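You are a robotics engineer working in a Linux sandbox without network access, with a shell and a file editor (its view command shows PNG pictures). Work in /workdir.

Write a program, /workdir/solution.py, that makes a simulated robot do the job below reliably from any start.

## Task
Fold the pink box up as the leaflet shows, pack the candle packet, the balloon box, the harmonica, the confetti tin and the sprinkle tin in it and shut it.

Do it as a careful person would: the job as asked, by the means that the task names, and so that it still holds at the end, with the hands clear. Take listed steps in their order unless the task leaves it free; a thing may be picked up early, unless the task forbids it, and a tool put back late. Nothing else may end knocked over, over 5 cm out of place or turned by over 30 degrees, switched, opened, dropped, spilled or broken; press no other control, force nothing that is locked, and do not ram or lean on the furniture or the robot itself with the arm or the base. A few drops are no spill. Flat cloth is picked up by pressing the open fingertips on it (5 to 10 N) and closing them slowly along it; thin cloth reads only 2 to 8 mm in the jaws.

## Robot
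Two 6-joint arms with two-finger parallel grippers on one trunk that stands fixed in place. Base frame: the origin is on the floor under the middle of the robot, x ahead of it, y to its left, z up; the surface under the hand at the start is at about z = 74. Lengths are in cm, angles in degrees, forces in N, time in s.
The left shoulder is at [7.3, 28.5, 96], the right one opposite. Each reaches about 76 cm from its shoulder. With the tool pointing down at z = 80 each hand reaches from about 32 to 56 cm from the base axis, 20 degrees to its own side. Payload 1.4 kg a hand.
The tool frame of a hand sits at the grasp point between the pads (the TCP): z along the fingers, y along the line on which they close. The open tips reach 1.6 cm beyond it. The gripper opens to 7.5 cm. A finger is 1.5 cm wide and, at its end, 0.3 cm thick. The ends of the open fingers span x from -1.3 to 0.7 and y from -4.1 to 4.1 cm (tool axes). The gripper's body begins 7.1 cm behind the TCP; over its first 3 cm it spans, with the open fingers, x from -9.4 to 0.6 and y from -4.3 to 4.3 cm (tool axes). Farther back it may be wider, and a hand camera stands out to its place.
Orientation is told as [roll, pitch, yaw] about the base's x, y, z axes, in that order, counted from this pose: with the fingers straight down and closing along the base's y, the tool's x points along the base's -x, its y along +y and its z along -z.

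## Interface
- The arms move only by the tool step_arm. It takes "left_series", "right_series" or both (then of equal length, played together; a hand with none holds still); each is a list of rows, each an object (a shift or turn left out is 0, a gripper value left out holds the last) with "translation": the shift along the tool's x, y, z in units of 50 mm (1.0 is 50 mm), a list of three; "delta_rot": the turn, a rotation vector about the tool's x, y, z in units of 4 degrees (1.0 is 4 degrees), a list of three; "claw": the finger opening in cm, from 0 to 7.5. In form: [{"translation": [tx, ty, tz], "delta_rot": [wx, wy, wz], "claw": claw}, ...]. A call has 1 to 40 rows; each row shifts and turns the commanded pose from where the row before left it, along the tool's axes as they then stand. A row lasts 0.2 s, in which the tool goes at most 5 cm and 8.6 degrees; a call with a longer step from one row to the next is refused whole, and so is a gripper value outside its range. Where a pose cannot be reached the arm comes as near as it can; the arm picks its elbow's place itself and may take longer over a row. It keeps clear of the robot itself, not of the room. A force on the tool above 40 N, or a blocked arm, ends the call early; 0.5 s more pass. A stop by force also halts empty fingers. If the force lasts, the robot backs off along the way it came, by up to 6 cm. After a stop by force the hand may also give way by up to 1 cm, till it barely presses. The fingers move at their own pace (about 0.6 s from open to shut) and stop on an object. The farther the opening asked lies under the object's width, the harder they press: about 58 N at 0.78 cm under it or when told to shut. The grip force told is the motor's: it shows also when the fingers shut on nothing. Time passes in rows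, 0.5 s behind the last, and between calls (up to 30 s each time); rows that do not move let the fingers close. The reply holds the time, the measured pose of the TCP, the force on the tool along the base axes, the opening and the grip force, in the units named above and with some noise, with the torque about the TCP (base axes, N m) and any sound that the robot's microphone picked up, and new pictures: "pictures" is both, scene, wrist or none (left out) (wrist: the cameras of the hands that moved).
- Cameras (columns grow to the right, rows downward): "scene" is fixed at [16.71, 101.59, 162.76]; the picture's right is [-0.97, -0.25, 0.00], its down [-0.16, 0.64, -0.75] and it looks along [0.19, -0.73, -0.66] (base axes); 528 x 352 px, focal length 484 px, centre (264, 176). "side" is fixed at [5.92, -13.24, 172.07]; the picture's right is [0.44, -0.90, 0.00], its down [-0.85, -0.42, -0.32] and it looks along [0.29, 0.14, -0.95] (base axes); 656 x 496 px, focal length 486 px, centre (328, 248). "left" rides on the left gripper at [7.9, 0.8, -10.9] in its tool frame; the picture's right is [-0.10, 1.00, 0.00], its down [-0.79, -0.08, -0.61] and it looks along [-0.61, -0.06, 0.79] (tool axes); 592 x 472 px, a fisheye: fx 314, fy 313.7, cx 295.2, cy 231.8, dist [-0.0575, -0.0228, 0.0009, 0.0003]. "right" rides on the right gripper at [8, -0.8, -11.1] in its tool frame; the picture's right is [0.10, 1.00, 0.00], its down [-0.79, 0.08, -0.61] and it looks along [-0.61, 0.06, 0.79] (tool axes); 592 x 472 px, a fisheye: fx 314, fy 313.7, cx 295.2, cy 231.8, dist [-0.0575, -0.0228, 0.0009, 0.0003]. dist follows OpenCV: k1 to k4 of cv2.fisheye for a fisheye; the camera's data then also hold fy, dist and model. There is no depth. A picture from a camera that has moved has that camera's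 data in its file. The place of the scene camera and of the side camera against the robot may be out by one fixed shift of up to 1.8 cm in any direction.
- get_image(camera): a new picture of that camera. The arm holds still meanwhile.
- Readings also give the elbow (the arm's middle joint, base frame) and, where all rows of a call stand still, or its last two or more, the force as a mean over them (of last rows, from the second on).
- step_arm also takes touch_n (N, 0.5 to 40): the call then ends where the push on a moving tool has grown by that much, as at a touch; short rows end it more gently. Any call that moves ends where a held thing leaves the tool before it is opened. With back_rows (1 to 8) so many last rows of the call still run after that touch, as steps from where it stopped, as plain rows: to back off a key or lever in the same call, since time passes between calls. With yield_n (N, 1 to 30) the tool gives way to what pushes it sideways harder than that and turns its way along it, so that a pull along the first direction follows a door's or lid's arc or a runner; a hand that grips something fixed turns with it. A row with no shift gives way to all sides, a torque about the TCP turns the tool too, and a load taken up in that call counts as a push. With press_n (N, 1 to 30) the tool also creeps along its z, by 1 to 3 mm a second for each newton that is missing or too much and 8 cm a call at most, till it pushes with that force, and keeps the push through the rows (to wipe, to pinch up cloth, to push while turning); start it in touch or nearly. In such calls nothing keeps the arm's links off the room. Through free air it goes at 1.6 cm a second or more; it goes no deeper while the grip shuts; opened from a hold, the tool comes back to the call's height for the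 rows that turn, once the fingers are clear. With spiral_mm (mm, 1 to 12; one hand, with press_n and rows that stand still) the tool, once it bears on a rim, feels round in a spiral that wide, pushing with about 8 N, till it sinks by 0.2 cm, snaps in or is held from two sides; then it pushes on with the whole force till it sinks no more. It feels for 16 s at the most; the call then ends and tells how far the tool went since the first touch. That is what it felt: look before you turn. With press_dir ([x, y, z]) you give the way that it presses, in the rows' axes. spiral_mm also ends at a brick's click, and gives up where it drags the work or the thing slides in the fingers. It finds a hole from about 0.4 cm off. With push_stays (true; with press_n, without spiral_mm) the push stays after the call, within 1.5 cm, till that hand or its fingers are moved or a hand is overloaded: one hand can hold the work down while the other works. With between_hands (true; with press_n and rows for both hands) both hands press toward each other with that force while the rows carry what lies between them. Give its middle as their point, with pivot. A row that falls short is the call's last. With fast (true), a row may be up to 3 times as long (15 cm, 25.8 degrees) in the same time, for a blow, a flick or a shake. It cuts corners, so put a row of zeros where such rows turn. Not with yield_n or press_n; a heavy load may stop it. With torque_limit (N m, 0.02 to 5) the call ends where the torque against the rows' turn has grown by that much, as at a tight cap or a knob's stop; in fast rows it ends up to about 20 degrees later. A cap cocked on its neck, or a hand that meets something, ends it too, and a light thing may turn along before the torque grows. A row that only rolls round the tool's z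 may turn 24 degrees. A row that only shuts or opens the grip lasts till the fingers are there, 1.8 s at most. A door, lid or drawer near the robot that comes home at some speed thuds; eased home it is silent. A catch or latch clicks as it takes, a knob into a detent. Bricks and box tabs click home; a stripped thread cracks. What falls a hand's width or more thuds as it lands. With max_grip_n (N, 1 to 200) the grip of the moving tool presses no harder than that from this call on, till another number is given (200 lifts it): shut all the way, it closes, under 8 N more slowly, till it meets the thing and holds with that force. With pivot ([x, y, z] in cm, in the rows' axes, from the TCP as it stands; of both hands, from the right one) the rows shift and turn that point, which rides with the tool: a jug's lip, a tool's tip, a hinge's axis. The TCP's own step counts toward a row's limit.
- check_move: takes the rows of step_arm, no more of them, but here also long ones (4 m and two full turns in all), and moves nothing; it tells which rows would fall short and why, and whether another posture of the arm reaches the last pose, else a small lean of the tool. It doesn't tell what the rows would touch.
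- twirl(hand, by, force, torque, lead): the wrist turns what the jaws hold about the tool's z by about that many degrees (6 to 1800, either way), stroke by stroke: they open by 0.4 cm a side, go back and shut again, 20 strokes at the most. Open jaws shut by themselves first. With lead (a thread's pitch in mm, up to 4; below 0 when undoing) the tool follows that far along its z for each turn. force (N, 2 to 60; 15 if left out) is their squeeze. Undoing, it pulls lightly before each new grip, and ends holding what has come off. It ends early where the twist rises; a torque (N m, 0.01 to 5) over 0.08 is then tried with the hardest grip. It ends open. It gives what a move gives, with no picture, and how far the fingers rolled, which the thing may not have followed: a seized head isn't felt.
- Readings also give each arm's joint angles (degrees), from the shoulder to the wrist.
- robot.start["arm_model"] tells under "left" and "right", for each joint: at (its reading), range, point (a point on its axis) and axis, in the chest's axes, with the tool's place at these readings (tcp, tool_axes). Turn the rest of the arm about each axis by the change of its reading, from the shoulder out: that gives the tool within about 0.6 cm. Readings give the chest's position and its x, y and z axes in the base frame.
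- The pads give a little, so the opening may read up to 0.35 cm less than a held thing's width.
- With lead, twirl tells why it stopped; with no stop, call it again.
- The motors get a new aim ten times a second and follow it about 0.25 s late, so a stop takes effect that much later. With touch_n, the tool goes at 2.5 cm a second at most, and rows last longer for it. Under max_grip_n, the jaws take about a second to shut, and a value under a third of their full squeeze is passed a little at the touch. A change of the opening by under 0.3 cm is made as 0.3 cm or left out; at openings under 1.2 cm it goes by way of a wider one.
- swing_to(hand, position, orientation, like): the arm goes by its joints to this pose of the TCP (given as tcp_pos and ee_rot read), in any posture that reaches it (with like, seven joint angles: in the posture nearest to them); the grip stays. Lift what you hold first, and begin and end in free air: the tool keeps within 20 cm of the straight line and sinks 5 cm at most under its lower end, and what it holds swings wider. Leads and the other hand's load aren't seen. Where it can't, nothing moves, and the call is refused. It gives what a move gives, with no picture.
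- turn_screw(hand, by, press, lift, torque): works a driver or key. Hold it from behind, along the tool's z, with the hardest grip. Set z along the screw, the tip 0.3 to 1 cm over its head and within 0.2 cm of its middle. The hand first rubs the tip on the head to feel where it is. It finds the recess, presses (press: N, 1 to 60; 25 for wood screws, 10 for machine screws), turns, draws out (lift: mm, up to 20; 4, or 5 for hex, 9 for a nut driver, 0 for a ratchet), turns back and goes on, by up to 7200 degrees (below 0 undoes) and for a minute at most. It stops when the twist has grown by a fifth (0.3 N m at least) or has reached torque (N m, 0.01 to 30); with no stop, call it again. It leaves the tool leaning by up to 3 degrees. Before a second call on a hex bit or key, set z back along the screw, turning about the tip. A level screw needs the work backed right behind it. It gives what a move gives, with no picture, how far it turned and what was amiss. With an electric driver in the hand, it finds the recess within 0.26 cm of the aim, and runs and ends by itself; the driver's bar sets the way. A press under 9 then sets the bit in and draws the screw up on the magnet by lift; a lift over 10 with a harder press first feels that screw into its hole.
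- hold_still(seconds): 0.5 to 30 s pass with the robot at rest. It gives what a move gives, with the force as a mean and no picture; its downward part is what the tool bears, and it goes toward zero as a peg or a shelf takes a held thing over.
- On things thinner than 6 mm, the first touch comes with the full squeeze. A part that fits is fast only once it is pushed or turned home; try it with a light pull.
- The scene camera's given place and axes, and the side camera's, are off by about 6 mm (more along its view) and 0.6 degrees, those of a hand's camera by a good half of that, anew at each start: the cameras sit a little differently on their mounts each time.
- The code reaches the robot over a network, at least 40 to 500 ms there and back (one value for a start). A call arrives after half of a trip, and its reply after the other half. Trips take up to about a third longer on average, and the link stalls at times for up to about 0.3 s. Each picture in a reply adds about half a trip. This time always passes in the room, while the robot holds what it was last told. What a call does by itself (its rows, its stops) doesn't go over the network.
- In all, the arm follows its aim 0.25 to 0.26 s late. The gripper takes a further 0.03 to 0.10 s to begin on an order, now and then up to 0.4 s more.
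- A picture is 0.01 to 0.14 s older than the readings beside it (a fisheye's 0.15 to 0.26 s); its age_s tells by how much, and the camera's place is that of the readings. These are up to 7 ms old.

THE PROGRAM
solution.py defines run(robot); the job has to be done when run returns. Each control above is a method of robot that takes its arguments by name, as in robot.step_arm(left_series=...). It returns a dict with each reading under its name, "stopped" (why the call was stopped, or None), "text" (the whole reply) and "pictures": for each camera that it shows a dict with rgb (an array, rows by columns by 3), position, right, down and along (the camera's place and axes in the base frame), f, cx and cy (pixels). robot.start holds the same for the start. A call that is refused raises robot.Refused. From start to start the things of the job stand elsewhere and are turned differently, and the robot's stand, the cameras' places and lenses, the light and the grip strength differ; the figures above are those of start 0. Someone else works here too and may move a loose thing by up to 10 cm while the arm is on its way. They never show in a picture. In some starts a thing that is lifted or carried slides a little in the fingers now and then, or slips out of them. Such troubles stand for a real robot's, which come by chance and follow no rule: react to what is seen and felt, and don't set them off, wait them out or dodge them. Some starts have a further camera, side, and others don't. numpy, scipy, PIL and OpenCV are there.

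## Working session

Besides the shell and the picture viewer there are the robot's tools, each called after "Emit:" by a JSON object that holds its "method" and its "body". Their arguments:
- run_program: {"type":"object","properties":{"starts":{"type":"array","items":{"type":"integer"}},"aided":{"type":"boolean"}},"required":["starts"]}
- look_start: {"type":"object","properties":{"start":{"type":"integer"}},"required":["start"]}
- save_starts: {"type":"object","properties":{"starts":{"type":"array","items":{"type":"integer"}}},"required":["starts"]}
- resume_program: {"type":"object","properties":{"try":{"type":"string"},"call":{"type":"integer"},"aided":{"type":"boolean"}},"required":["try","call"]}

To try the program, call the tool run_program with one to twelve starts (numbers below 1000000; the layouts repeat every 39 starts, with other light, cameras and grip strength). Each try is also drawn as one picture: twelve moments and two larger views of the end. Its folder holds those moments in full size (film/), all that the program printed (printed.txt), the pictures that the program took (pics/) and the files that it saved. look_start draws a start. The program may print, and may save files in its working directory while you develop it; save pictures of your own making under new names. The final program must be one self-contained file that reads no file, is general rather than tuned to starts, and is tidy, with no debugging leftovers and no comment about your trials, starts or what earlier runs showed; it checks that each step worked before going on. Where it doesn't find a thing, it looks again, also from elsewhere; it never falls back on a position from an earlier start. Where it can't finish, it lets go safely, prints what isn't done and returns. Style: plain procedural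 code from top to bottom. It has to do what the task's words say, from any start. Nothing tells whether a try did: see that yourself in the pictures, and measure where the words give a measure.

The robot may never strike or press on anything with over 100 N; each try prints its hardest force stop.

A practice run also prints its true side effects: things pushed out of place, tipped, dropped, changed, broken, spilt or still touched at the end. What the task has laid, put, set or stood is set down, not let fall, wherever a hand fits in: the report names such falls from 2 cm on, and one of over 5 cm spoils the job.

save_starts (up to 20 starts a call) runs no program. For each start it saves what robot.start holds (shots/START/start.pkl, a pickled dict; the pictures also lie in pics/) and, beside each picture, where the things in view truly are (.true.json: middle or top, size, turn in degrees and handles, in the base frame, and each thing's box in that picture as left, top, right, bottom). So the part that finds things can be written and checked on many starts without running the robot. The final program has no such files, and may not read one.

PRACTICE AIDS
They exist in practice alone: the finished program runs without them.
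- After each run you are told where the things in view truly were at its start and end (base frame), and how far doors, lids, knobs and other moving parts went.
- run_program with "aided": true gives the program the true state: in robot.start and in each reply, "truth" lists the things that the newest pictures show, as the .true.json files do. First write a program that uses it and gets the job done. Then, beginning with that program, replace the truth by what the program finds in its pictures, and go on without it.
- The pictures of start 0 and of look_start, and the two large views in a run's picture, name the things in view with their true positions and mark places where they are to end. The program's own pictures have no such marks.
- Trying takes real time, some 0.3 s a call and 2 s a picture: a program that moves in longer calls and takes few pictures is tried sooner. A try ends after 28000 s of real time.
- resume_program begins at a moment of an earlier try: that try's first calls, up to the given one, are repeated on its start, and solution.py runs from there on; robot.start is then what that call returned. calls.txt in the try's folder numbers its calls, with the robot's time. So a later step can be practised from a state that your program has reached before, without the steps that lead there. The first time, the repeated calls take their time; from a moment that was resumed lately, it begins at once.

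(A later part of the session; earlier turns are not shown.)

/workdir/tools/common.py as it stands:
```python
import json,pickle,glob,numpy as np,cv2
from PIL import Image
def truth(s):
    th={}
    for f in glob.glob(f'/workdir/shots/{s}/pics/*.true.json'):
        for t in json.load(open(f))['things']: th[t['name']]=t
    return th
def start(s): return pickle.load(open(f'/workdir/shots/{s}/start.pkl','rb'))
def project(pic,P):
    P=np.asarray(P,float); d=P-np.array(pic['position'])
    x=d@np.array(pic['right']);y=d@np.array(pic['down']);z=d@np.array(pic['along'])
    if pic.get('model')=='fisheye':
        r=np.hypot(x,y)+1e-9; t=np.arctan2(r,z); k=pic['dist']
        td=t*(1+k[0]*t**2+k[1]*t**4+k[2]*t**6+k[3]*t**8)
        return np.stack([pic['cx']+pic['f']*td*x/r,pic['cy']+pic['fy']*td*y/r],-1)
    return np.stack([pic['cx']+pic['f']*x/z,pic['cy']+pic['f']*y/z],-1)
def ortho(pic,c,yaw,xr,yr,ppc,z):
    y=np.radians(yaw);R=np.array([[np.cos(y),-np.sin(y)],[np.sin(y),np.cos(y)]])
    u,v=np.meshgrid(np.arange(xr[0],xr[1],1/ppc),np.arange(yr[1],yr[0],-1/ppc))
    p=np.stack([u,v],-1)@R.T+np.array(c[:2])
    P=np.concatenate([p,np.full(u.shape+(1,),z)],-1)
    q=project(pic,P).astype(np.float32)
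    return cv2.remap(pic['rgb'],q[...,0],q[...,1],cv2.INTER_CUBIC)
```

```bash
cd /workdir; cat > tools/kin_check.py <<'E'
from common import *
from scipy.spatial.transform import Rotation as Ro
def fk(m,q):
    R=np.eye(3);t=np.zeros(3)
    for i in range(7):
        a=np.array(m['axis'][i]);
        if not a.any(): continue
        a/=np.linalg.norm(a);p=np.array(m['point'][i])
        Ri=Ro.from_rotvec(a*np.radians(q[i]-m['at'][i])).as_matrix()
        t=t+R@(p-Ri@p);R=R@Ri
    return R@np.array(m['tcp'])+t+[0,0,96],R@np.array(m['tool_axes']).T
for h in ['left','right']:
    m=start(0)['arm_model'][h]
    for s in [1,2,3,15,38]:
        d=start(s);m2=d['arm_model'][h]
        p,R=fk(m,m2['at'])
        print(h,s,np.round(p-d[h+'_tcp_pos'],3),np.round(Ro.from_matrix(R@np.diag([-1,1,-1])).as_euler('xyz',degrees=True)-d[h+'_ee_rot'],2))
    # zero config
    for s in [0,1,2]:
      m=start(s)['arm_model'][h]
      q=[0,0,0,90,0,90,0]
      R=np.eye(3);t=np.zeros(3);out=[]
      for i in range(7):
        a=np.array(m['axis'][i]);
        if not a.any(): continue
        a/=np.linalg.norm(a);p=np.array(m['point'][i])
        out.append((np.round(R@p+t,2).tolist(),np.round(R@a,3).tolist()))
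        Ri=Ro.from_rotvec(a*np.radians(q[i]-m['at'][i])).as_matrix()
        t=t+R@(p-Ri@p);R=R@Ri
      print(out,np.round(fk(m,q)[0],2),np.round(fk(m,q)[1],3).tolist())
E
cd tools; python3 kin_check.py
```

```text
left 1 [-0.005  0.02  -0.012] [ 0.02  0.04 -0.02]
left 2 [-0.     0.006  0.004] [-0.04 -0.01  0.02]
left 3 [ 0.02   0.031 -0.005] [0.02 0.01 0.03]
left 15 [-0.001  0.031 -0.003] [-0.02  0.02  0.03]
left 38 [-0.013  0.009 -0.001] [ 0.05 -0.02 -0.02]
[([6.0, 30.0, -4.09], [0.0, 0.0, -1.0]), ([8.0, 30.0, 0.0], [-0.0, 1.0, 0.0]), ([8.0, 30.0, 26.4], [-0.0, 1.0, -0.0]), ([32.49, 30.0, 32.4], [-0.0, 1.0, -0.0]), ([39.9, 30.0, 36.36], [0.0, -0.0, 1.0]), ([43.43, 30.01, 32.41], [-1.0, -0.0, 0.0])] [ 56.53  30.01 124.01] [[-0.0, -0.0, 1.0], [-0.0, 1.0, 0.0], [-1.0, 0.0, -0.0]]
[([6.0, 30.0, -4.09], [0.0, 0.0, -1.0]), ([8.0, 30.0, 0.0], [-0.0, 1.0, 0.0]), ([8.01, 30.0, 26.4], [-0.0, 1.0, -0.0]), ([32.5, 30.0, 32.39], [-0.0, 1.0, -0.0]), ([39.9, 30.0, 36.34], [0.0, 0.0, 1.0]), ([43.43, 30.0, 32.39], [-1.0, -0.0, 0.0])] [ 56.53  30.   123.99] [[-0.0, -0.0, 1.0], [-0.0, 1.0, 0.0], [-1.0, -0.0, -0.0]]
[([6.0, 30.0, -4.09], [0.0, 0.0, -1.0]), ([8.0, 29.99, -0.0], [0.0, 1.0, 0.0]), ([8.0, 30.0, 26.4], [0.0, 1.0, 0.0]), ([32.5, 30.0, 32.4], [0.0, 1.0, -0.0]), ([39.9, 30.0, 36.35], [0.0, -0.0, 1.0]), ([43.43, 30.0, 32.39], [-1.0, 0.0, 0.0])] [ 56.54  29.99 123.99] [[-0.0, 0.0, 1.0], [0.0, 1.0, -0.0], [-1.0, 0.0, -0.0]]
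right 1 [0.003 0.02  0.013] [-0.03  0.04  0.02]
right 2 [0.006 0.029 0.001] [-0.02  0.05 -0.03]
right 3 [0.002 0.    0.005] [-0.03  0.04 -0.01]
right 15 [-0.005 -0.016 -0.016] [ 0.02 -0.03 -0.03]
right 38 [-0.019  0.01   0.01 ] [ 0.   -0.01 -0.03]
[([6.0, -30.0, -4.09], [0.0, 0.0, 1.0]), ([8.0, -29.99, 0.0], [-0.0, 1.0, 0.0]), ([8.0, -30.0, 26.4], [-0.0, 1.0, -0.0]), ([32.5, -29.99, 32.4], [-0.0, 1.0, -0.0]), ([39.9, -30.0, 36.34], [-0.0, -0.0, -1.0]), ([43.43, -29.99, 32.39], [1.0, 0.0, -0.0])] [ 56.52 -29.99 123.99] [[-0.0, -0.0, 1.0], [0.0, 1.0, 0.0], [-1.0, 0.0, -0.0]]
[([6.0, -30.0, -4.09], [0.0, 0.0, 1.0]), ([8.01, -30.0, 0.0], [-0.0, 1.0, 0.0]), ([8.0, -30.0, 26.4], [-0.0, 1.0, 0.0]), ([32.5, -29.99, 32.4], [-0.0, 1.0, 0.0]), ([39.9, -29.99, 36.35], [0.0, 0.0, -1.0]), ([43.43, -29.99, 32.4], [1.0, 0.0, 0.0])] [ 56.53 -30.   124.  ] [[0.0, -0.0, 1.0], [-0.0, 1.0, 0.0], [-1.0, -0.0, 0.0]]
[([6.0, -30.0, -4.09], [0.0, 0.0, 1.0]), ([8.0, -29.99, 0.0], [0.0, 1.0, 0.0]), ([8.0, -29.99, 26.4], [0.0, 1.0, -0.0]), ([32.5, -30.0, 32.4], [0.0, 1.0, 0.0]), ([39.9, -30.01, 36.35], [-0.0, 0.0, -1.0]), ([43.43, -30.01, 32.39], [1.0, -0.0, -0.0])] [ 56.53 -30.01 124.  ] [[-0.0, 0.0, 1.0], [0.0, 1.0, -0.0], [-1.0, 0.0, -0.0]]
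```

```bash
cd /workdir; mkdir -p dev; cat > dev/rec.py <<'E'
import pickle, time
class Rec:
    """Records all calls into log.pkl in the run folder."""
    def __init__(s, robot):
        s.r=robot; s.start=robot.start; s.Refused=robot.Refused; s.f=open('log.pkl','wb'); s.n=0
        s.note('start',None,robot.start)
    def note(s,name,args,rep):
        pickle.dump((name,args,rep),s.f); s.f.flush()
    def __getattr__(s,name):
        fn=getattr(s.r,name)
        def call(**k):
            rep=fn(**k); s.n+=1; s.note(name,k,rep); return rep
        return call
def load(path):
    out=[]
    with open(path+'/log.pkl','rb') as f:
        while True:
            try: out.append(pickle.load(f))
            except EOFError: return out
E
cat > dev/kin.py <<'E'
import numpy as np
from scipy.spatial.transform import Rotation as Ro
DOWN=np.diag([-1.,1.,-1.])
T0=np.array([[0,0,1.],[0,1,0],[-1,0,0]])
SG={'left':-1,'right':1}
LIM=np.array([[-148,173],[-88,118],[2,175],[-88,88],[2,178],[-118,118.]])
def rx(a): a=np.radians(a);c,s=np.cos(a),np.sin(a);return np.array([[1,0,0],[0,c,-s],[0,s,c]])
def ry(a): a=np.radians(a);c,s=np.cos(a),np.sin(a);return np.array([[c,0,s],[0,1,0],[-s,0,c]])
def rz(a): a=np.radians(a);c,s=np.cos(a),np.sin(a);return np.array([[c,-s,0],[s,c,0],[0,0,1]])
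def rot(e): return rz(e[2])@ry(e[1])@rx(e[0])@DOWN
def eul(R): return Ro.from_matrix(R@DOWN).as_euler('xyz',degrees=True)
def chain(h,q):
    g=SG[h];A=rz(g*q[0]);o=np.array([6.,-30.*g,96.])
    p2=o+A@[2,0,0];B=A@ry(q[1]);p3=p2+B@[0,0,26.4];C=B@ry(q[2]-90);p4=p3+C@[24.5,0,6.]
    D=C@ry(q[3]);p5=p4+D@[7.4,0,0];E=D@rz(-g*(q[4]-90));F=E@rx(g*q[5])
    pts=np.array([o,p2,p3,p4,p5,p5]);ax=np.array([[0,0,g],A[:,1],A[:,1],A[:,1],-g*D[:,2],g*E[:,0]])
    return p5+F@[16.63,0,-4.4],F@T0,pts,ax
def fk(h,q): return chain(h,q)[:2]
def jac(h,q):
    p,R,pts,ax=chain(h,q)
    return np.vstack([np.cross(ax,p-pts).T,ax.T])
def ik(h,p,R):
    g=SG[h];F=R@T0.T;W=np.asarray(p)-F@[16.63,0,-4.4]-[6.,-30.*g,96.]
    yaw=np.degrees(np.arctan2(W[1],W[0]));G=rz(-yaw)@F
    a5=np.degrees(np.arcsin(np.clip(G[1,0],-1,1)));ph=np.degrees(np.arctan2(-G[2,0],G[0,0]))
    if ph<-100: ph+=360
    X=(ry(ph)@rz(a5)).T@G;a6=np.degrees(np.arctan2(X[2,1],X[1,1]))
    u=np.hypot(W[0],W[1])-2-7.4*np.cos(np.radians(ph));v=W[2]+7.4*np.sin(np.radians(ph))
    L1,L2=26.4,np.hypot(24.5,6);c=(u*u+v*v-L1*L1-L2*L2)/(2*L1*L2)
    if abs(c)>1: return None
    e=np.arccos(c);q2=np.degrees(np.arctan2(u,v)-np.arctan2(L2*np.sin(e),L1+L2*np.cos(e)))
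    q3=np.degrees(e+np.arctan2(6,24.5))
    return np.array([g*yaw,q2,q3,ph-q2-q3+90,90-g*a5,g*a6])
def margin(q): return -99 if q is None else float(np.min(np.minimum(q-LIM[:,0],LIM[:,1]-q)))
def pose(r,h): return np.array(r[h+'_tcp_pos'],float),rot(r[h+'_ee_rot'])
def joints(r,h): return np.delete(np.array(r[h+'_joint angles'],float),2)
E
cat > tools/t1.py <<'E'
import sys;sys.path.insert(0,'/workdir/dev')
from kin import *;from common import *
for s in range(3):
    d=start(s)
    for h in SG:
        q=np.delete(d['arm_model'][h]['at'],2);p,R=fk(h,q)
        print(np.round(p-d[h+'_tcp_pos'],3),np.round(ik(h,*pose(d,h))-q,2))
for r in range(15,75,5):
    print(r,[ (lambda q: None if q is None else round(margin(q)))(ik('left',[6+r,30,75.6],rot([0,-t,0]))) for t in [-30,-15,0,15,30,45,60,75,90]])
E
cd tools; python3 t1.py
cat > /workdir/solution.py <<'E'
import sys; sys.path.insert(0,'/workdir/dev')
from kin import *; from rec import Rec
def run(robot):
    robot=Rec(robot); s=robot.start
    cmd={h:pose(s,h) for h in SG}
    def go(h,p,R,pic='none',claw=None):
        p0,R0=cmd[h];p=np.array(p,float);rv=Ro.from_matrix(R0.T@R).as_rotvec()
        n=int(max(2,np.ceil(np.linalg.norm(p-p0)/2.5),np.ceil(np.degrees(np.linalg.norm(rv))/6)))
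        rows=[]
        for i in range(n):
            Ri=R0@Ro.from_rotvec(rv*i/n).as_matrix()
            rows.append({'translation':list(Ri.T@(p-p0)/n/5),'delta_rot':list(np.degrees(rv)/n/4)})
        if claw is not None: rows[0]['claw']=claw
        rows+= [{}]*2
        robot.note('cmd',h,(p,R))
        r=robot.step_arm(**{h+'_series':rows},pictures=pic);cmd[h]=(p,R)
        print(h,r['stopped'],np.round(joints(r,h)-ik(h,p,R),1),np.round(pose(r,h)[0]-p,2),np.round(ik(h,p,R)))
        return r
    th={t['name']:t for t in s['truth']};b=th['pink box'];B=rz(b['yaw']);c=np.array(b['centre']);c[2]=74
    go('right',[30,-30,95],rot([0,0,0]))
    for (x,y,z,e) in [(0,5,16,(0,20,0)),(0,5,16,(0,0,0)),(-3,-7,6,(0,20,0)),(-3,7,6,(0,20,0)),(-3,20,6,(0,20,0)),(10,20,6,(0,10,0)),(10,6,6,(0,10,0)),(10,-8,6,(0,10,0)),
        (0,0,8,(0,0,60)),(0,0,8,(0,0,-60)),(0,0,8,(25,0,0)),(0,0,8,(-25,0,0)),(0,0,8,(0,-25,0)),(0,0,8,(0,25,0)),(0,0,8,(0,0,0)),(8,-5,14,(0,-30,0))]:
        go('left',c+B@[x,y,z],B@rot(e),'wrist')
    go('left',[40,12,90],rot([0,0,-60]))
    go('right',[40,-8,90],rot([0,-10,80]),'both')
    robot.get_image(camera='left')
    go('left',[40,12,90],rot([0,0,-30]),claw=0)
    robot.get_image(camera='right');robot.get_image(camera='left');robot.get_image(camera='scene');robot.get_image(camera='side')
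E
```

```text
[-0.007 -0.023 -0.017] [-0.01 -0.05  0.03  0.01  0.04  0.01]
[ 0.007 -0.012 -0.002] [ 0.02  0.02 -0.02  0.03 -0.    0.06]
[-0.01   0.017 -0.01 ] [ 0.01 -0.01 -0.02 -0.02 -0.    0.04]
[0.01  0.019 0.009] [-0.02 -0.08  0.13 -0.09 -0.   -0.01]
[-0.005  0.002  0.006] [ 0.02  0.04 -0.04  0.02  0.03  0.01]
[ 0.009  0.024 -0.001] [-0.07 -0.01 -0.   -0.01 -0.04 -0.1 ]
15 [43, 35, 21, 7, -7, None, -114, -120, -62]
20 [35, 48, 33, 18, 4, -10, -155, -142, -138]
25 [27, 45, 46, 30, 15, 1, -36, -81, -156]
30 [17, 37, 58, 43, 27, 13, -6, -53, -77]
35 [3, 28, 51, 56, 39, 25, 9, -31, -59]
40 [None, 15, 42, 67, 52, 37, 21, -15, -43]
45 [None, None, 31, 59, 66, 50, 30, -2, -30]
50 [None, None, None, 49, 70, 64, 39, 9, -18]
55 [None, None, None, 27, 60, 67, 47, 19, -6]
60 [None, None, None, None, 42, 58, 57, 29, 4]
65 [None, None, None, None, None, 45, 52, 39, 16]
70 [None, None, None, None, None, None, 38, 40, 29]
```

Emit:
{"method": "run_program", "body": {"starts": [4], "aided": true}}

```text
start 4: the program crashed; ended at 4 s after 2 calls; force stops 0; side effects: none; picture: runs/005_start4/film.png
truly, at the start (base frame, cm): pink box middle [44.4, 20.5, 74.1], turned -10.0 degrees; candle packet middle [57.4, -1.9, 74.8], turned 70.0 degrees; pink box inside top [44.4, 20.7, 74.3], turned -10.0 degrees; balloon box middle [50.9, -13.8, 74.9], turned 8.0 degrees; harmonica middle [45.7, -1.7, 74.8], turned -42.0 degrees; confetti tin middle [30.8, 1.5, 74.8], turned 1.0 degrees; sprinkle tin middle [34.4, -7.8, 74.9], turned 76.0 degrees; pink box left side middle [33.0, 22.5, 74.1], turned to 0.0 degrees (shut 90.0, open 0.0); pink box left front ear middle [31.5, 13.9, 74.1], turned to 0.0 degrees (shut 90.0, open 0.0); pink box left back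 ear middle [34.5, 30.9, 74.1], turned to 0.0 degrees (shut 90.0, open 0.0); pink box front wall middle [42.9, 12.0, 74.1], turned to -0.0 degrees (shut 90.0, open 0.0); pink box wall top middle [42.5, 9.7, 74.1], turned to -0.0 degrees (shut 90.0, open 0.0); pink box back wall middle [45.9, 29.0, 74.1], turned to -0.0 degrees (shut 90.0, open 0.0); pink box inner wall middle [42.1, 7.5, 74.1], turned to 0.0 degrees (shut 90.0, open 0.0); pink box left lid wing middle [36.8, 39.1, 74.1], turned to 0.0 degrees (shut 90.0, open 0.0); pink box lid middle [47.3, 37.0, 74.1], turned to -0.0 degrees (shut 90.0, open 0.0)
truly, at the end (base frame, cm): pink box middle [44.4, 20.5, 74.1], turned -10.0 degrees; candle packet middle [57.4, -1.9, 74.8], turned 70.0 degrees; pink box inside top [44.4, 20.7, 74.3], turned -10.0 degrees; balloon box middle [50.9, -13.8, 74.9], turned 8.0 degrees; harmonica middle [45.7, -1.7, 74.8], turned -42.0 degrees; confetti tin middle [30.8, 1.5, 74.8], turned 1.0 degrees; sprinkle tin middle [34.4, -7.8, 74.9], turned 76.0 degrees; pink box back wall middle [45.9, 29.0, 74.1], turned to -0.0 degrees (shut 90.0, open 0.0); pink box left side middle [33.0, 22.5, 74.1], turned to 0.0 degrees (shut 90.0, open 0.0); pink box left back ear middle [34.5, 30.9, 74.1], turned to 0.0 degrees (shut 90.0, open 0.0); pink box front wall middle [42.9, 12.0, 74.1], turned to -0.0 degrees (shut 90.0, open 0.0); pink box wall top middle [42.5, 9.7, 74.1], turned to -0.0 degrees (shut 90.0, open 0.0); pink box left front ear middle [31.5, 13.9, 74.1], turned to 0.0 degrees (shut 90.0, open 0.0); pink box lid middle [47.3, 37.0, 74.1], turned to -0.0 degrees (shut 90.0, open 0.0); pink box right side middle [55.8, 18.5, 74.1], turned to 0.0 degrees (shut 90.0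, open 0.0); pink box right back ear middle [57.3, 26.9, 74.1], turned to 0.0 degrees (shut 90.0, open 0.0)
truly, parts that move: pink box left side turns from 90 (shut) to 0 (open) degrees: 0 at the start, 0 to 0 on the way, 0 at the end; pink box left front ear turns from 90 (shut) to 0 (open) degrees: 0 at the start, 0 to 0 on the way, 0 at the end; pink box left back ear turns from 90 (shut) to 0 (open) degrees: 0 at the start, 0 to 0 on the way, 0 at the end; pink box front wall turns from 90 (shut) to 0 (open) degrees: -0 at the start, -0 to -0 on the way, -0 at the end; pink box wall top turns from 90 (shut) to 0 (open) degrees: -0 at the start, -0 to -0 on the way, -0 at the end; pink box back wall turns from 90 (shut) to 0 (open) degrees: -0 at the start, -0 to -0 on the way, -0 at the end; pink box inner wall turns from 90 (shut) to 0 (open) degrees: 0 at the start, 0 to 0 on the way, 0 at the end; pink box left lid wing turns from 90 (shut) to 0 (open) degrees: 0 at the start, 0 to 0 on the way, 0 at the end
right None [ 0.4  0.3 -0.3  0.3  0.1  0.5] [0.04 0.18 0.03] [  0.   3. 108.  69.  90.   0.]
Traceback (most recent call last):
  File "solution.py", line 23, in run
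    go('left',c+B@[x,y,z],B@rot(e),'wrist')
    ~~^^^^^^^^^^^^^^^^^^^^^^^^^^^^^^^^^^^^^
  File "solution.py", line 17, in go
    print(h,r['stopped'],np.round(joints(r,h)-ik(h,p,R),1),np.round(pose(r,h)[0]-p,2),np.round(ik(h,p,R)))
                                  ~~~~~~~~~~~^~~~~~~~~~
TypeError: unsupported operand type(s) for -: 'float' and 'NoneType'
```

```bash
cd /workdir; python3 - <<'E'
s=open('solution.py').read()
s=s.replace("        p0,R0=cmd[h];","        if margin(ik(h,p,R))<2: print('skip',p);return\n        p0,R0=cmd[h];")
s=s.replace("(0,5,16,(0,20,0)),(0,5,16,(0,0,0)),(-3,-7,6,(0,20,0)),(-3,7,6,(0,20,0)),(-3,20,6,(0,20,0)),(10,20,6,(0,10,0)),(10,6,6,(0,10,0)),(10,-8,6,(0,10,0))","(0,5,16,(0,0,0)),(-5,-7,4,(0,15,0)),(-5,7,4,(0,15,0)),(-5,20,4,(0,15,0)),(7,20,4,(0,0,0)),(9,6,4,(0,0,0)),(9,-8,4,(0,0,0))")
open('solution.py','w').write(s)
E
```

```text
(no output)
```

Emit:
{"method": "run_program", "body": {"starts": [4], "aided": true}}

```text
start 4: the program ran to its end; ended at 44 s after 21 calls; force stops 0; side effects: none; picture: runs/006_start4/film.png
truly, at the start (base frame, cm): pink box middle [44.4, 20.5, 74.1], turned -10.0 degrees; candle packet middle [57.4, -1.9, 74.8], turned 70.0 degrees; pink box inside top [44.4, 20.7, 74.3], turned -10.0 degrees; balloon box middle [50.9, -13.8, 74.9], turned 8.0 degrees; harmonica middle [45.7, -1.7, 74.8], turned -42.0 degrees; confetti tin middle [30.8, 1.5, 74.8], turned 1.0 degrees; sprinkle tin middle [34.4, -7.8, 74.9], turned 76.0 degrees; pink box left side middle [33.0, 22.5, 74.1], turned to 0.0 degrees (shut 90.0, open 0.0); pink box left front ear middle [31.5, 13.9, 74.1], turned to 0.0 degrees (shut 90.0, open 0.0); pink box left back ear middle [34.5, 30.9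, 74.1], turned to 0.0 degrees (shut 90.0, open 0.0); pink box front wall middle [42.9, 12.0, 74.1], turned to -0.0 degrees (shut 90.0, open 0.0); pink box wall top middle [42.5, 9.7, 74.1], turned to -0.0 degrees (shut 90.0, open 0.0); pink box back wall middle [45.9, 29.0, 74.1], turned to -0.0 degrees (shut 90.0, open 0.0); pink box inner wall middle [42.1, 7.5, 74.1], turned to 0.0 degrees (shut 90.0, open 0.0); pink box left lid wing middle [36.8, 39.1, 74.1], turned to 0.0 degrees (shut 90.0, open 0.0); pink box lid middle [47.3, 37.0, 74.1], turned to -0.0 degrees (shut 90.0, open 0.0)
truly, at the end (base frame, cm): pink box middle [44.4, 20.5, 74.1], turned -10.0 degrees; candle packet middle [57.4, -1.9, 74.8], turned 70.0 degrees; pink box inside top [44.4, 20.7, 74.3], turned -10.0 degrees; balloon box middle [50.9, -13.8, 74.9], turned 8.0 degrees; harmonica middle [45.7, -1.7, 74.8], turned -42.0 degrees; confetti tin middle [30.8, 1.5, 74.8], turned 1.0 degrees; sprinkle tin middle [34.4, -7.8, 74.9], turned 76.0 degrees; pink box front wall middle [42.9, 12.0, 74.1], turned to -0.0 degrees (shut 90.0, open 0.0); pink box wall top middle [42.5, 9.7, 74.1], turned to -0.0 degrees (shut 90.0, open 0.0); pink box inner wall middle [42.1, 7.5, 74.1], turned to 0.0 degrees (shut 90.0, open 0.0); pink box left front ear middle [31.5, 13.9, 74.1], turned to 0.0 degrees (shut 90.0, open 0.0); pink box left side middle [33.0, 22.5, 74.1], turned to 0.0 degrees (shut 90.0, open 0.0); pink box right front ear middle [54.3, 9.9, 74.1], turned to 0.0 degrees (shut 90.0, open 0.0); pink box right side middle [55.8, 18.5, 74.1], turned to 0.0 degrees (shut 90.0, open 0.0); pink box back wall middle [45.9, 29.0, 74.1], turned to -0.0 degrees (shut 90.0, open 0.0); pink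 box left back ear middle [34.5, 30.9, 74.1], turned to 0.0 degrees (shut 90.0, open 0.0)
truly, parts that move: pink box left side turns from 90 (shut) to 0 (open) degrees: 0 at the start, 0 to 0 on the way, 0 at the end; pink box left front ear turns from 90 (shut) to 0 (open) degrees: 0 at the start, 0 to 0 on the way, 0 at the end; pink box left back ear turns from 90 (shut) to 0 (open) degrees: 0 at the start, 0 to 0 on the way, 0 at the end; pink box front wall turns from 90 (shut) to 0 (open) degrees: -0 at the start, -0 to -0 on the way, -0 at the end; pink box wall top turns from 90 (shut) to 0 (open) degrees: -0 at the start, -0 to -0 on the way, -0 at the end; pink box back wall turns from 90 (shut) to 0 (open) degrees: -0 at the start, -0 to -0 on the way, -0 at the end; pink box inner wall turns from 90 (shut) to 0 (open) degrees: 0 at the start, 0 to 0 on the way, 0 at the end; pink box left lid wing turns from 90 (shut) to 0 (open) degrees: 0 at the start, 0 to 0 on the way, 0 at the end
right None [ 0.4  0.3 -0.3  0.3  0.1  0.5] [0.04 0.18 0.03] [  0.   3. 108.  69.  90.   0.]
left None [ 0.1 -1.3  1.4 -0.7  0.   0.3] [-0.2  -0.08  0.24] [ 7. 40. 70. 71. 90. -3.]
left None [-0.2 -0.4 -0.1  0.4  0.4 -0.7] [0.1  0.28 0.27] [23. 54. 76. 64. 87. 12.]
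left None [ 0.1  0.8  0.3  0.2 -0.3  0.1] [-0.5 -0.1 -0.5] [ 4. 53. 80. 63. 91. -6.]
left None [-0.1 -0.4  0.4 -1.  -0.3  0. ] [ 0.25  0.02 -0.03] [-12.  59.  66.  68.  96. -21.]
skip [54.76661782 38.98061782 78.        ]
left None [-0.2  1.2 -4.1  2.   0.2 -0.6] [0.47 0.27 0.69] [ 6. 77. 26. 77. 90. -4.]
skip [51.87408436 11.05870438 78.        ]
left None [-0.2  1.1 -0.5  0.2  0.1 -0.5] [-0.09  0.2  -0.61] [ 8. 39. 89. 52. 90. 58.]
left None [-0.4  1.  -0.5  0.7  0.   0.1] [-0.15  0.28 -0.45] [ 19.  40.  87.  53.  90. -51.]
left None [-0.2 -0.7  0.4 -0.4 -0.6 -0.4] [ 0.09 -0.02  0.26] [ 22.  49.  75.  62. 114.  14.]
left None [ 0.3 -0.6  0.2 -0.   0.6  0.4] [-0.01 -0.04  0.27] [ 4. 46. 80. 56. 65. -6.]
left None [-0.4  1.  -0.5  0.5 -0.6 -0.4] [-0.07  0.18 -0.44] [ 14.  24. 115.  16.  92.   4.]
skip [44.4 20.5 82. ]
left None [ 0.1 -0.9  1.1 -0.7  0.4 -0.2] [-0.1   0.05  0.17] [14. 44. 80. 55. 90.  4.]
left None [-0.3  1.  -0.1  0.5 -0.6 -0.4] [-0.24  0.3  -0.81] [20. 32. 89. 30. 95.  9.]
left None [-0.1 -0.8  0.5 -0.4 -0.1  0.4] [-0.09 -0.01  0.23] [ 31.  35.  76.  68.  90. -29.]
right None [-0.2 -0.8  0.8 -0.4  0.3  0.6] [-0.06 -0.28  0.15] [ 34.  31.  82.  60.  83. -45.]
left None [ 0.3 -0.6  0.3 -0.2  0.  -0.2] [-0.12 -0.14  0.22] [28. 37. 74. 69. 90. -2.]
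```

```bash
cd /workdir; cat > tools/mont.py <<'E'
import sys,glob,os
from PIL import Image,ImageDraw
def mont(files,cols,out='/workdir/tmp/a.png',scale=1.0,crop=None):
    ims=[Image.open(f).convert('RGB') for f in files]
    if crop: ims=[i.crop(crop) for i in ims]
    ims=[i.resize((int(i.width*scale),int(i.height*scale)),Image.LANCZOS) for i in ims]
    w=max(i.width for i in ims);h=max(i.height for i in ims)
    W=Image.new('RGB',(w*cols,h*((len(ims)+cols-1)//cols)))
    for k,(i,f) in enumerate(zip(ims,files)):
        ImageDraw.Draw(i).text((3,3),os.path.basename(f),fill=(255,255,0));W.paste(i,(w*(k%cols),h*(k//cols)))
    W.save(out)
if __name__=='__main__':
    mont(sys.argv[3:],int(sys.argv[1]),scale=float(sys.argv[2]))
E
ls runs/006_start4/pics/*.png | xargs -n1 basename | tr '\n' ' '; cd runs/006_start4/pics; python3 /workdir/tools/mont.py 3 1 $(ls *.png | sed -n '5,9p;16p')
```

```text
000_left.png 000_right.png 000_scene.png 000_side.png 002_left.png 003_left.png 005_left.png 006_left.png 007_left.png 009_left.png 010_left.png 012_left.png 013_left.png 015_left.png 016_left.png 017_left.png 020_right.png 020_scene.png 021_left.png 023_right.png 024_left.png 025_scene.png 026_side.png 
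```

View /workdir/tmp/a.png

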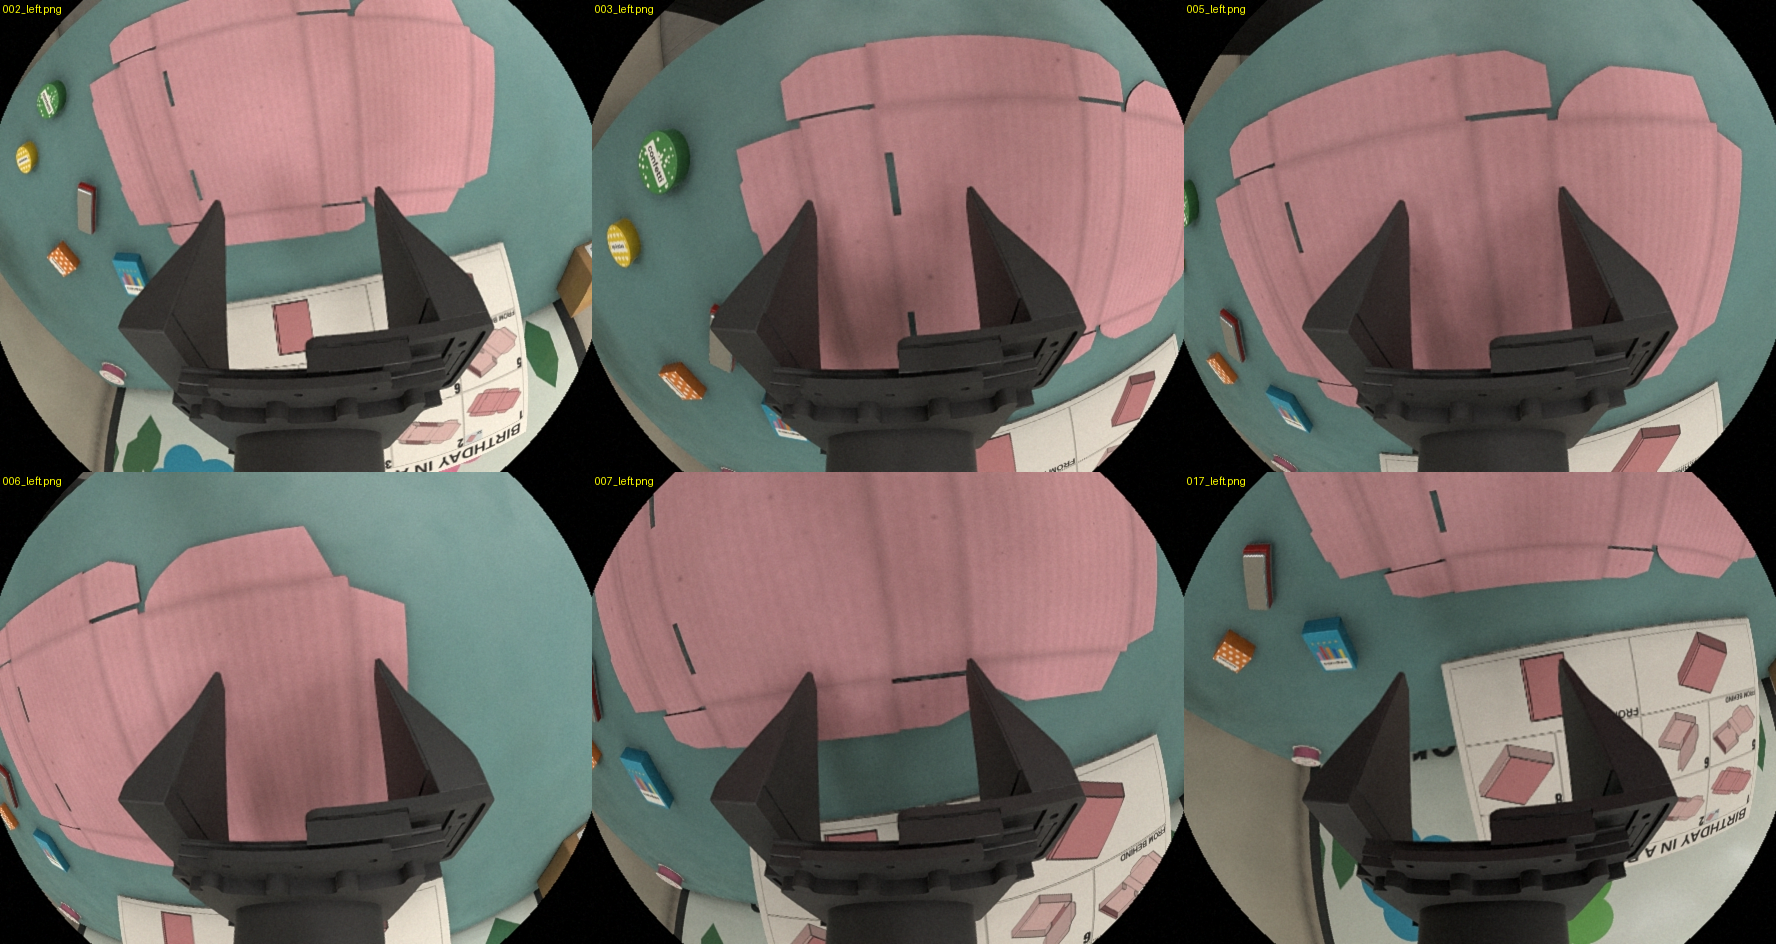

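```bash
cd /workdir/runs/006_start4/pics; python3 /workdir/tools/mont.py 3 1 020_right.png 021_left.png 023_right.png 024_left.png 025_scene.png 026_side.png
```

```text
(no output)
```

View /workdir/tmp/a.png

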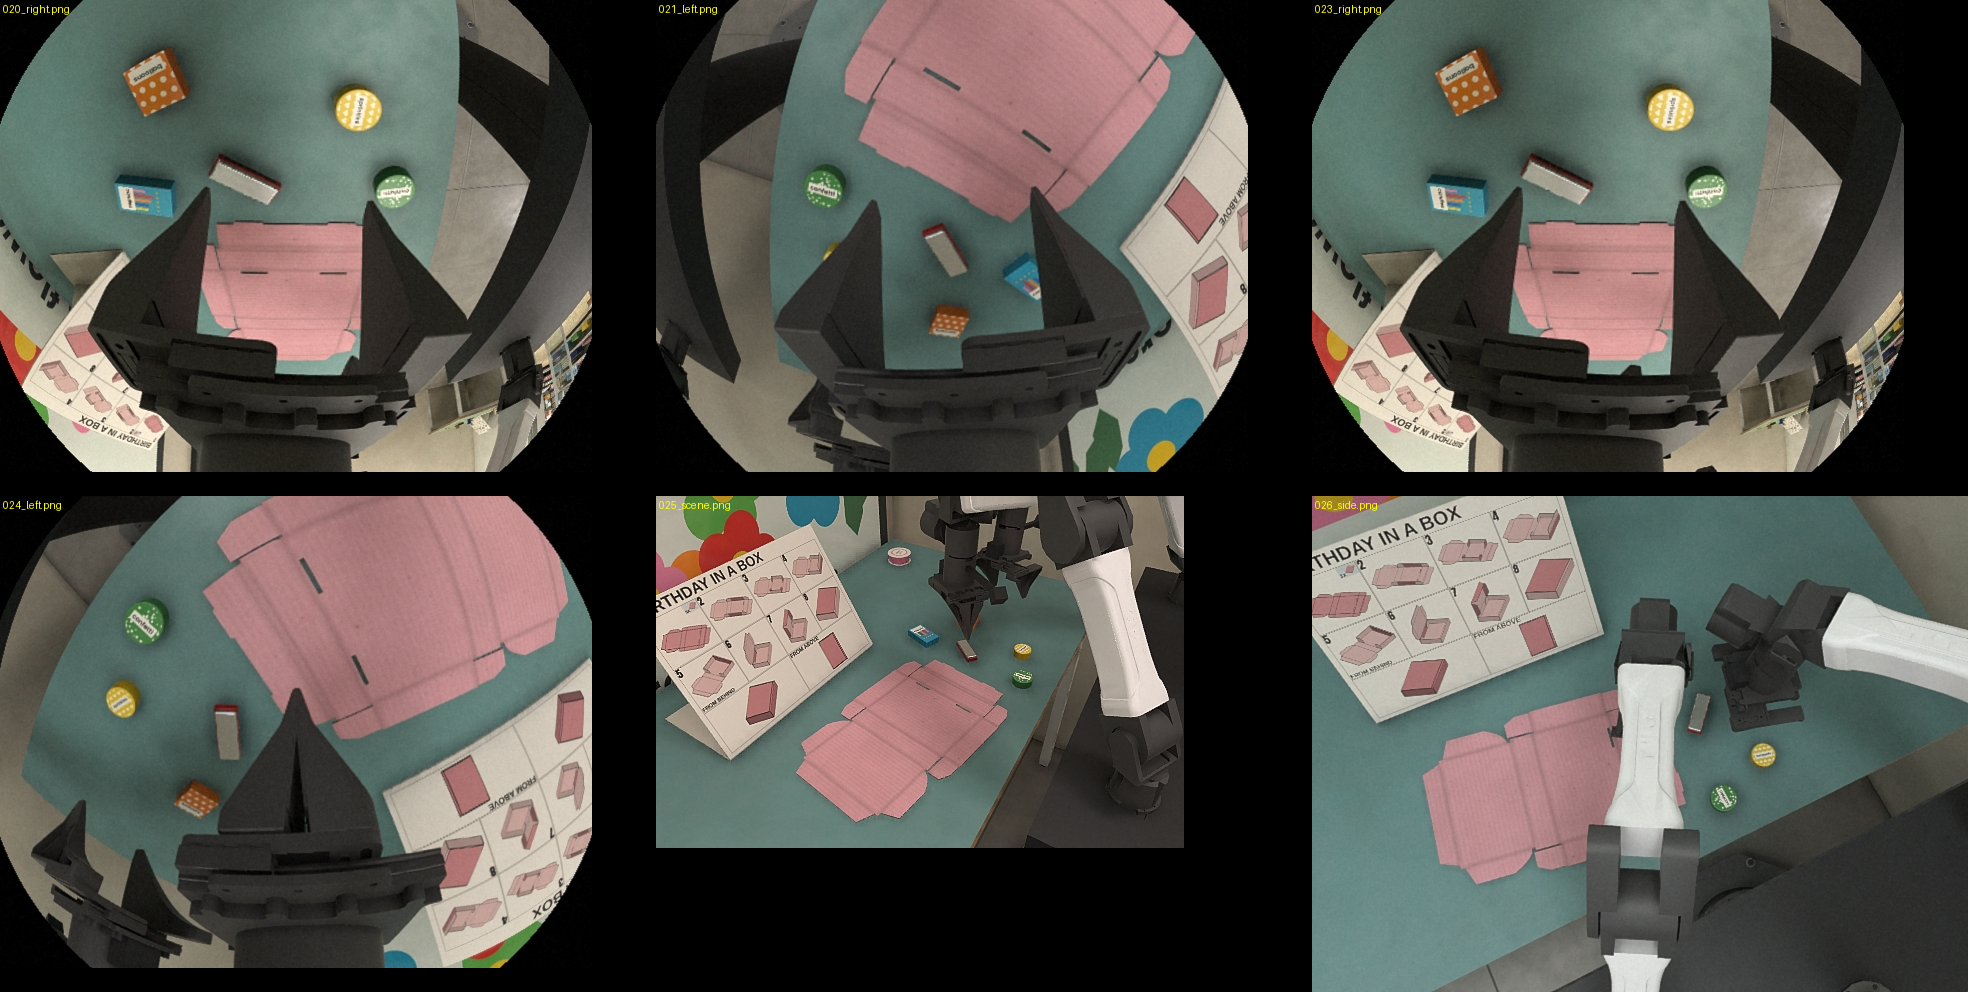

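```bash
cd /workdir; cat > dev/vis0.py <<'E'
import numpy as np,cv2
from scipy.spatial.transform import Rotation as Ro
from scipy.optimize import least_squares
from scipy.ndimage import map_coordinates
def proj(pic,C,A,P):
    d=(P-C)@A
    x,y,z=d[...,0],d[...,1],d[...,2]
    if pic.get('model')=='fisheye':
        r=np.hypot(x,y)+1e-9; t=np.arctan2(r,z); k=pic['dist']
        td=t*(1+k[0]*t**2+k[1]*t**4+k[2]*t**6+k[3]*t**8)
        return np.stack([pic['cx']+pic['f']*td*x/r,pic['cy']+pic['fy']*td*y/r],-1)
    return np.stack([pic['cx']+pic['f']*x/z,pic['cy']+pic['f']*y/z],-1)
def cam(pic):
    A=np.array([pic['right'],pic['down'],pic['along']],float).T
    u,_,v=np.linalg.svd(A)
    return np.array(pic['position'],float),u@v
def ortho(pic,C,A,xr,yr,ppc,z):
    u,v=np.meshgrid(np.arange(xr[0],xr[1],1/ppc),np.arange(yr[1],yr[0],-1/ppc))
    q=proj(pic,C,A,np.stack([u,v,np.full(u.shape,z)],-1)).astype(np.float32)
    return cv2.remap(pic['rgb'],q[...,0],q[...,1],cv2.INTER_CUBIC)
E
cat > tools/t2.py <<'E'
import sys;sys.path.insert(0,'/workdir/dev')
from kin import *;from vis0 import *;from rec import load
from PIL import Image
L=load('/workdir/runs/006_start4')
pics=[r['pictures']['left'] for n,a,r in L if n in('step_arm','get_image','start') and 'left' in r.get('pictures',{})]
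B=rz(-10);c=np.array([44.4,20.5,74])
out=[]
for k in [0,1,2,3,5,6,7,8]:
    p=pics[k];C,A=cam(p);o=ortho(p,B.T@(C-c),B.T@A,(-18,18),(-19,31),10,.27)
    cv2.rectangle(o,(int((18-9.65)*10),int((31-6.65)*10)),(int((18+9.65)*10),int((31+6.65)*10)),(255,255,0),1)
    out.append(o)
Image.fromarray(np.vstack([np.hstack(out[:4]),np.hstack(out[4:])])).save('/workdir/tmp/a.png')
E
python3 tools/t2.py
```

```text
(no output)
```

View /workdir/tmp/a.png

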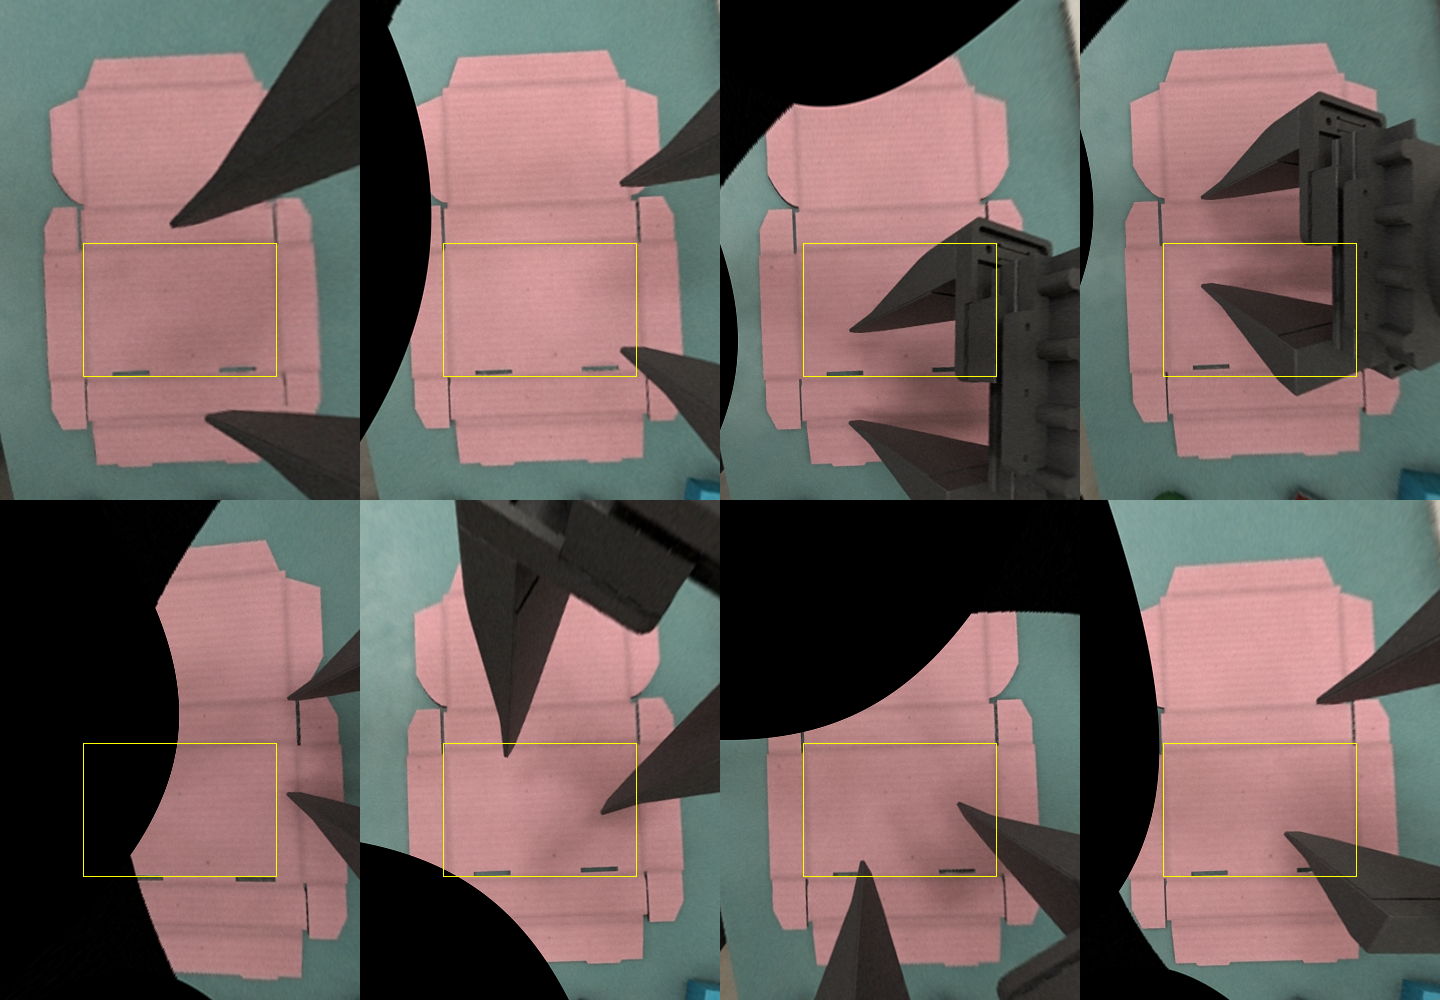

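```bash
cd /workdir; cat > tools/t3.py <<'E'
import sys;sys.path.insert(0,'/workdir/dev')
from kin import *;from vis0 import *;from rec import load
from PIL import Image
import pickle
L=load('/workdir/runs/006_start4')
pics=[(h,r['pictures'][h]) for n,a,r in L if n in('step_arm','get_image','start') for h in ['left'] if h in r.get('pictures',{})]
B=rz(-10);c=np.array([44.4,20.5,74])
half=[(0,-15.0),(3.6,-15.0),(3.7,-15.3),(6.7,-15.3),(6.8,-15.0),(9.2,-15.0),(9.2,-11.2),None,(9.9,-11.2),(12.4,-11.2),(13.4,-9.3),(13.4,-6.33),None,(13.6,-6.33),(13.6,6.33),None,(13.3,6.33),(13.3,9),(12.3,10.75),(9.9,10.75),None,(12.1,15),(12.1,21.2),(9.22,22.2),None,(8.5,22.9),(7.5,25.9),(0,25.9)]
def samples(half):
    P=[];N=[]
    for a,b in zip(half,half[1:]):
        if a is None or b is None: continue
        a=np.array(a);b=np.array(b);l=np.linalg.norm(b-a)
        if l<1: continue
        t=(b-a)/l
        for s in np.arange(.3,l-.25,.4):
            for m in(1,-1):
                P.append((a+t*s)*[m,1]);N.append(np.array([t[1]*m,-t[0]]))
    return np.array(P),np.array(N)
def pink(rgb):
    f=rgb.astype(np.float32);return (f[...,0]-f[...,1])
def find(pic,C,A,P,N,w):
    P3=np.c_[P,np.full(len(P),.27)];N3=np.c_[N,np.zeros(len(P))]
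    P3[((C-P3)*N3).sum(1)>0,2]=0.0
    q=proj(pic,C,A,P3);T3=np.c_[-N[:,1],N[:,0],np.zeros(len(P))]
    t=proj(pic,C,A,P3+.1*T3)-q;t/=np.linalg.norm(t,axis=1)[:,None];n=np.c_[t[:,1],-t[:,0]]
    n*=np.sign(((proj(pic,C,A,P3+.1*N3)-q)*n).sum(1))[:,None]
    s=np.arange(-w-4,w+4.01,.5);xy=q[:,None]+s[None,:,None]*n[:,None]
    f=cv2.GaussianBlur(pink(pic['rgb']),(0,0),.8)
    v=map_coordinates(f,[xy[...,1],xy[...,0]],order=1)
    g=(v[:,:-4]-v[:,4:]);g=g[:,5:-5];k=g.argmax(1);i=np.arange(len(P));k=np.clip(k,1,g.shape[1]-2)
    d=g[i,k-1]-2*g[i,k]+g[i,k+1];sub=np.where(d<-1e-3,.5*(g[i,k-1]-g[i,k+1])/np.minimum(d,-1e-3),0)
    off=s[k+7]+.5*np.clip(sub,-1,1)
    ok=(v[i,k+1]>25)&(v[i,k+13]<-15)
    return P3[ok],(q+off[:,None]*n)[ok],n[ok],ok
def fit(pic,P,N):
    C,A=cam(pic);C=B.T@(C-c);A=B.T@A;x=np.zeros(6)
    cur=lambda x:(C+x[:3],Ro.from_rotvec(np.radians(x[3:])).as_matrix()@A)
    for w in [25,20,12,6,4,3,3]:
        P3,q,n,ok=find(pic,*cur(x),P,N,w)
        f=lambda x:np.r_[((proj(pic,*cur(x),P3)-q)*n).sum(1),x[:3]/2,x[3:]/4]
        r=least_squares(f,x,loss='soft_l1',f_scale=w/6);x=r.x
    return cur(x),x,ok.sum(),np.sqrt(np.mean(r.fun**2))
if __name__=='__main__':
    P,N=samples(half);out=[];fits=[]
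    for h,p in pics:
        (C,A),x,n,rms=fit(p,P,N);print(np.round(x,2),n,round(rms,2));fits.append((C,A))
        o=ortho(p,C,A,(-15,15),(-17,27),30,.27).astype(np.float32)
        g=o.max(2);m=(cv2.erode(((g>70)).astype(np.uint8),np.ones((15,15)))>0)|((cv2.blur(g,(41,41))>100))
        u,v=np.meshgrid(np.arange(-15,15,1/30),np.arange(27,-17,-1/30));dist=np.sqrt((u-C[0])**2+(v-C[1])**2+C[2]**2)
        w=m*(C[2]/dist**2)**4*(rms<1.2)
        out.append((o,w))
    o=sum(o*w[...,None] for o,w in out)/(sum(w for o,w in out)[...,None]+1e-20)
    o=o.astype(np.uint8)
    for x in range(-15,16):
        for y in range(-17,28): cv2.circle(o,((x+15)*30,(27-y)*30),2 if x%5==0 and y%5==0 else 0,(0,0,255),-1)
    Image.fromarray(o).save('/workdir/tmp/a.png')
E
python3 tools/t3.py
```

```text
[-0.02  0.56  0.16  0.69  0.39 -2.64] 233 0.58
[ 0.18  0.57  0.18 -0.1   0.66 -2.53] 207 0.63
[ 0.11  0.55  0.14 -0.02 -0.24 -2.54] 124 0.88
[ 0.42  0.42  0.11 -0.63  0.61 -2.95] 210 0.74
[ 0.62 -0.1   0.22 -0.56  0.58 -2.97] 168 0.68
[-0.56  0.61 -0.64 -0.31  3.07 -2.3 ] 110 0.5
[-0.24  0.23  0.04  0.38  0.88 -2.42] 148 0.8
[ 0.08  0.19  0.2   0.64  0.32 -1.82] 144 0.9
[ 0.24  0.38  0.45  0.42  1.18 -2.21] 174 0.51
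[-0.16 -0.05 -0.08  0.75 -0.69 -1.65] 119 0.62
[-0.2   0.32  0.1   1.33  0.73 -1.65] 161 0.66
[ 0.13  0.42  0.29  0.32  0.58 -2.4 ] 164 0.47
[-0.45 -0.22 -0.42  2.48 -0.25 -1.05] 127 0.75
[ 0.81  1.01  0.43 -0.19  0.97 -2.6 ] 145 0.51
[ 0.41  0.46  0.44  0.57  0.68 -2.47] 170 0.63
```

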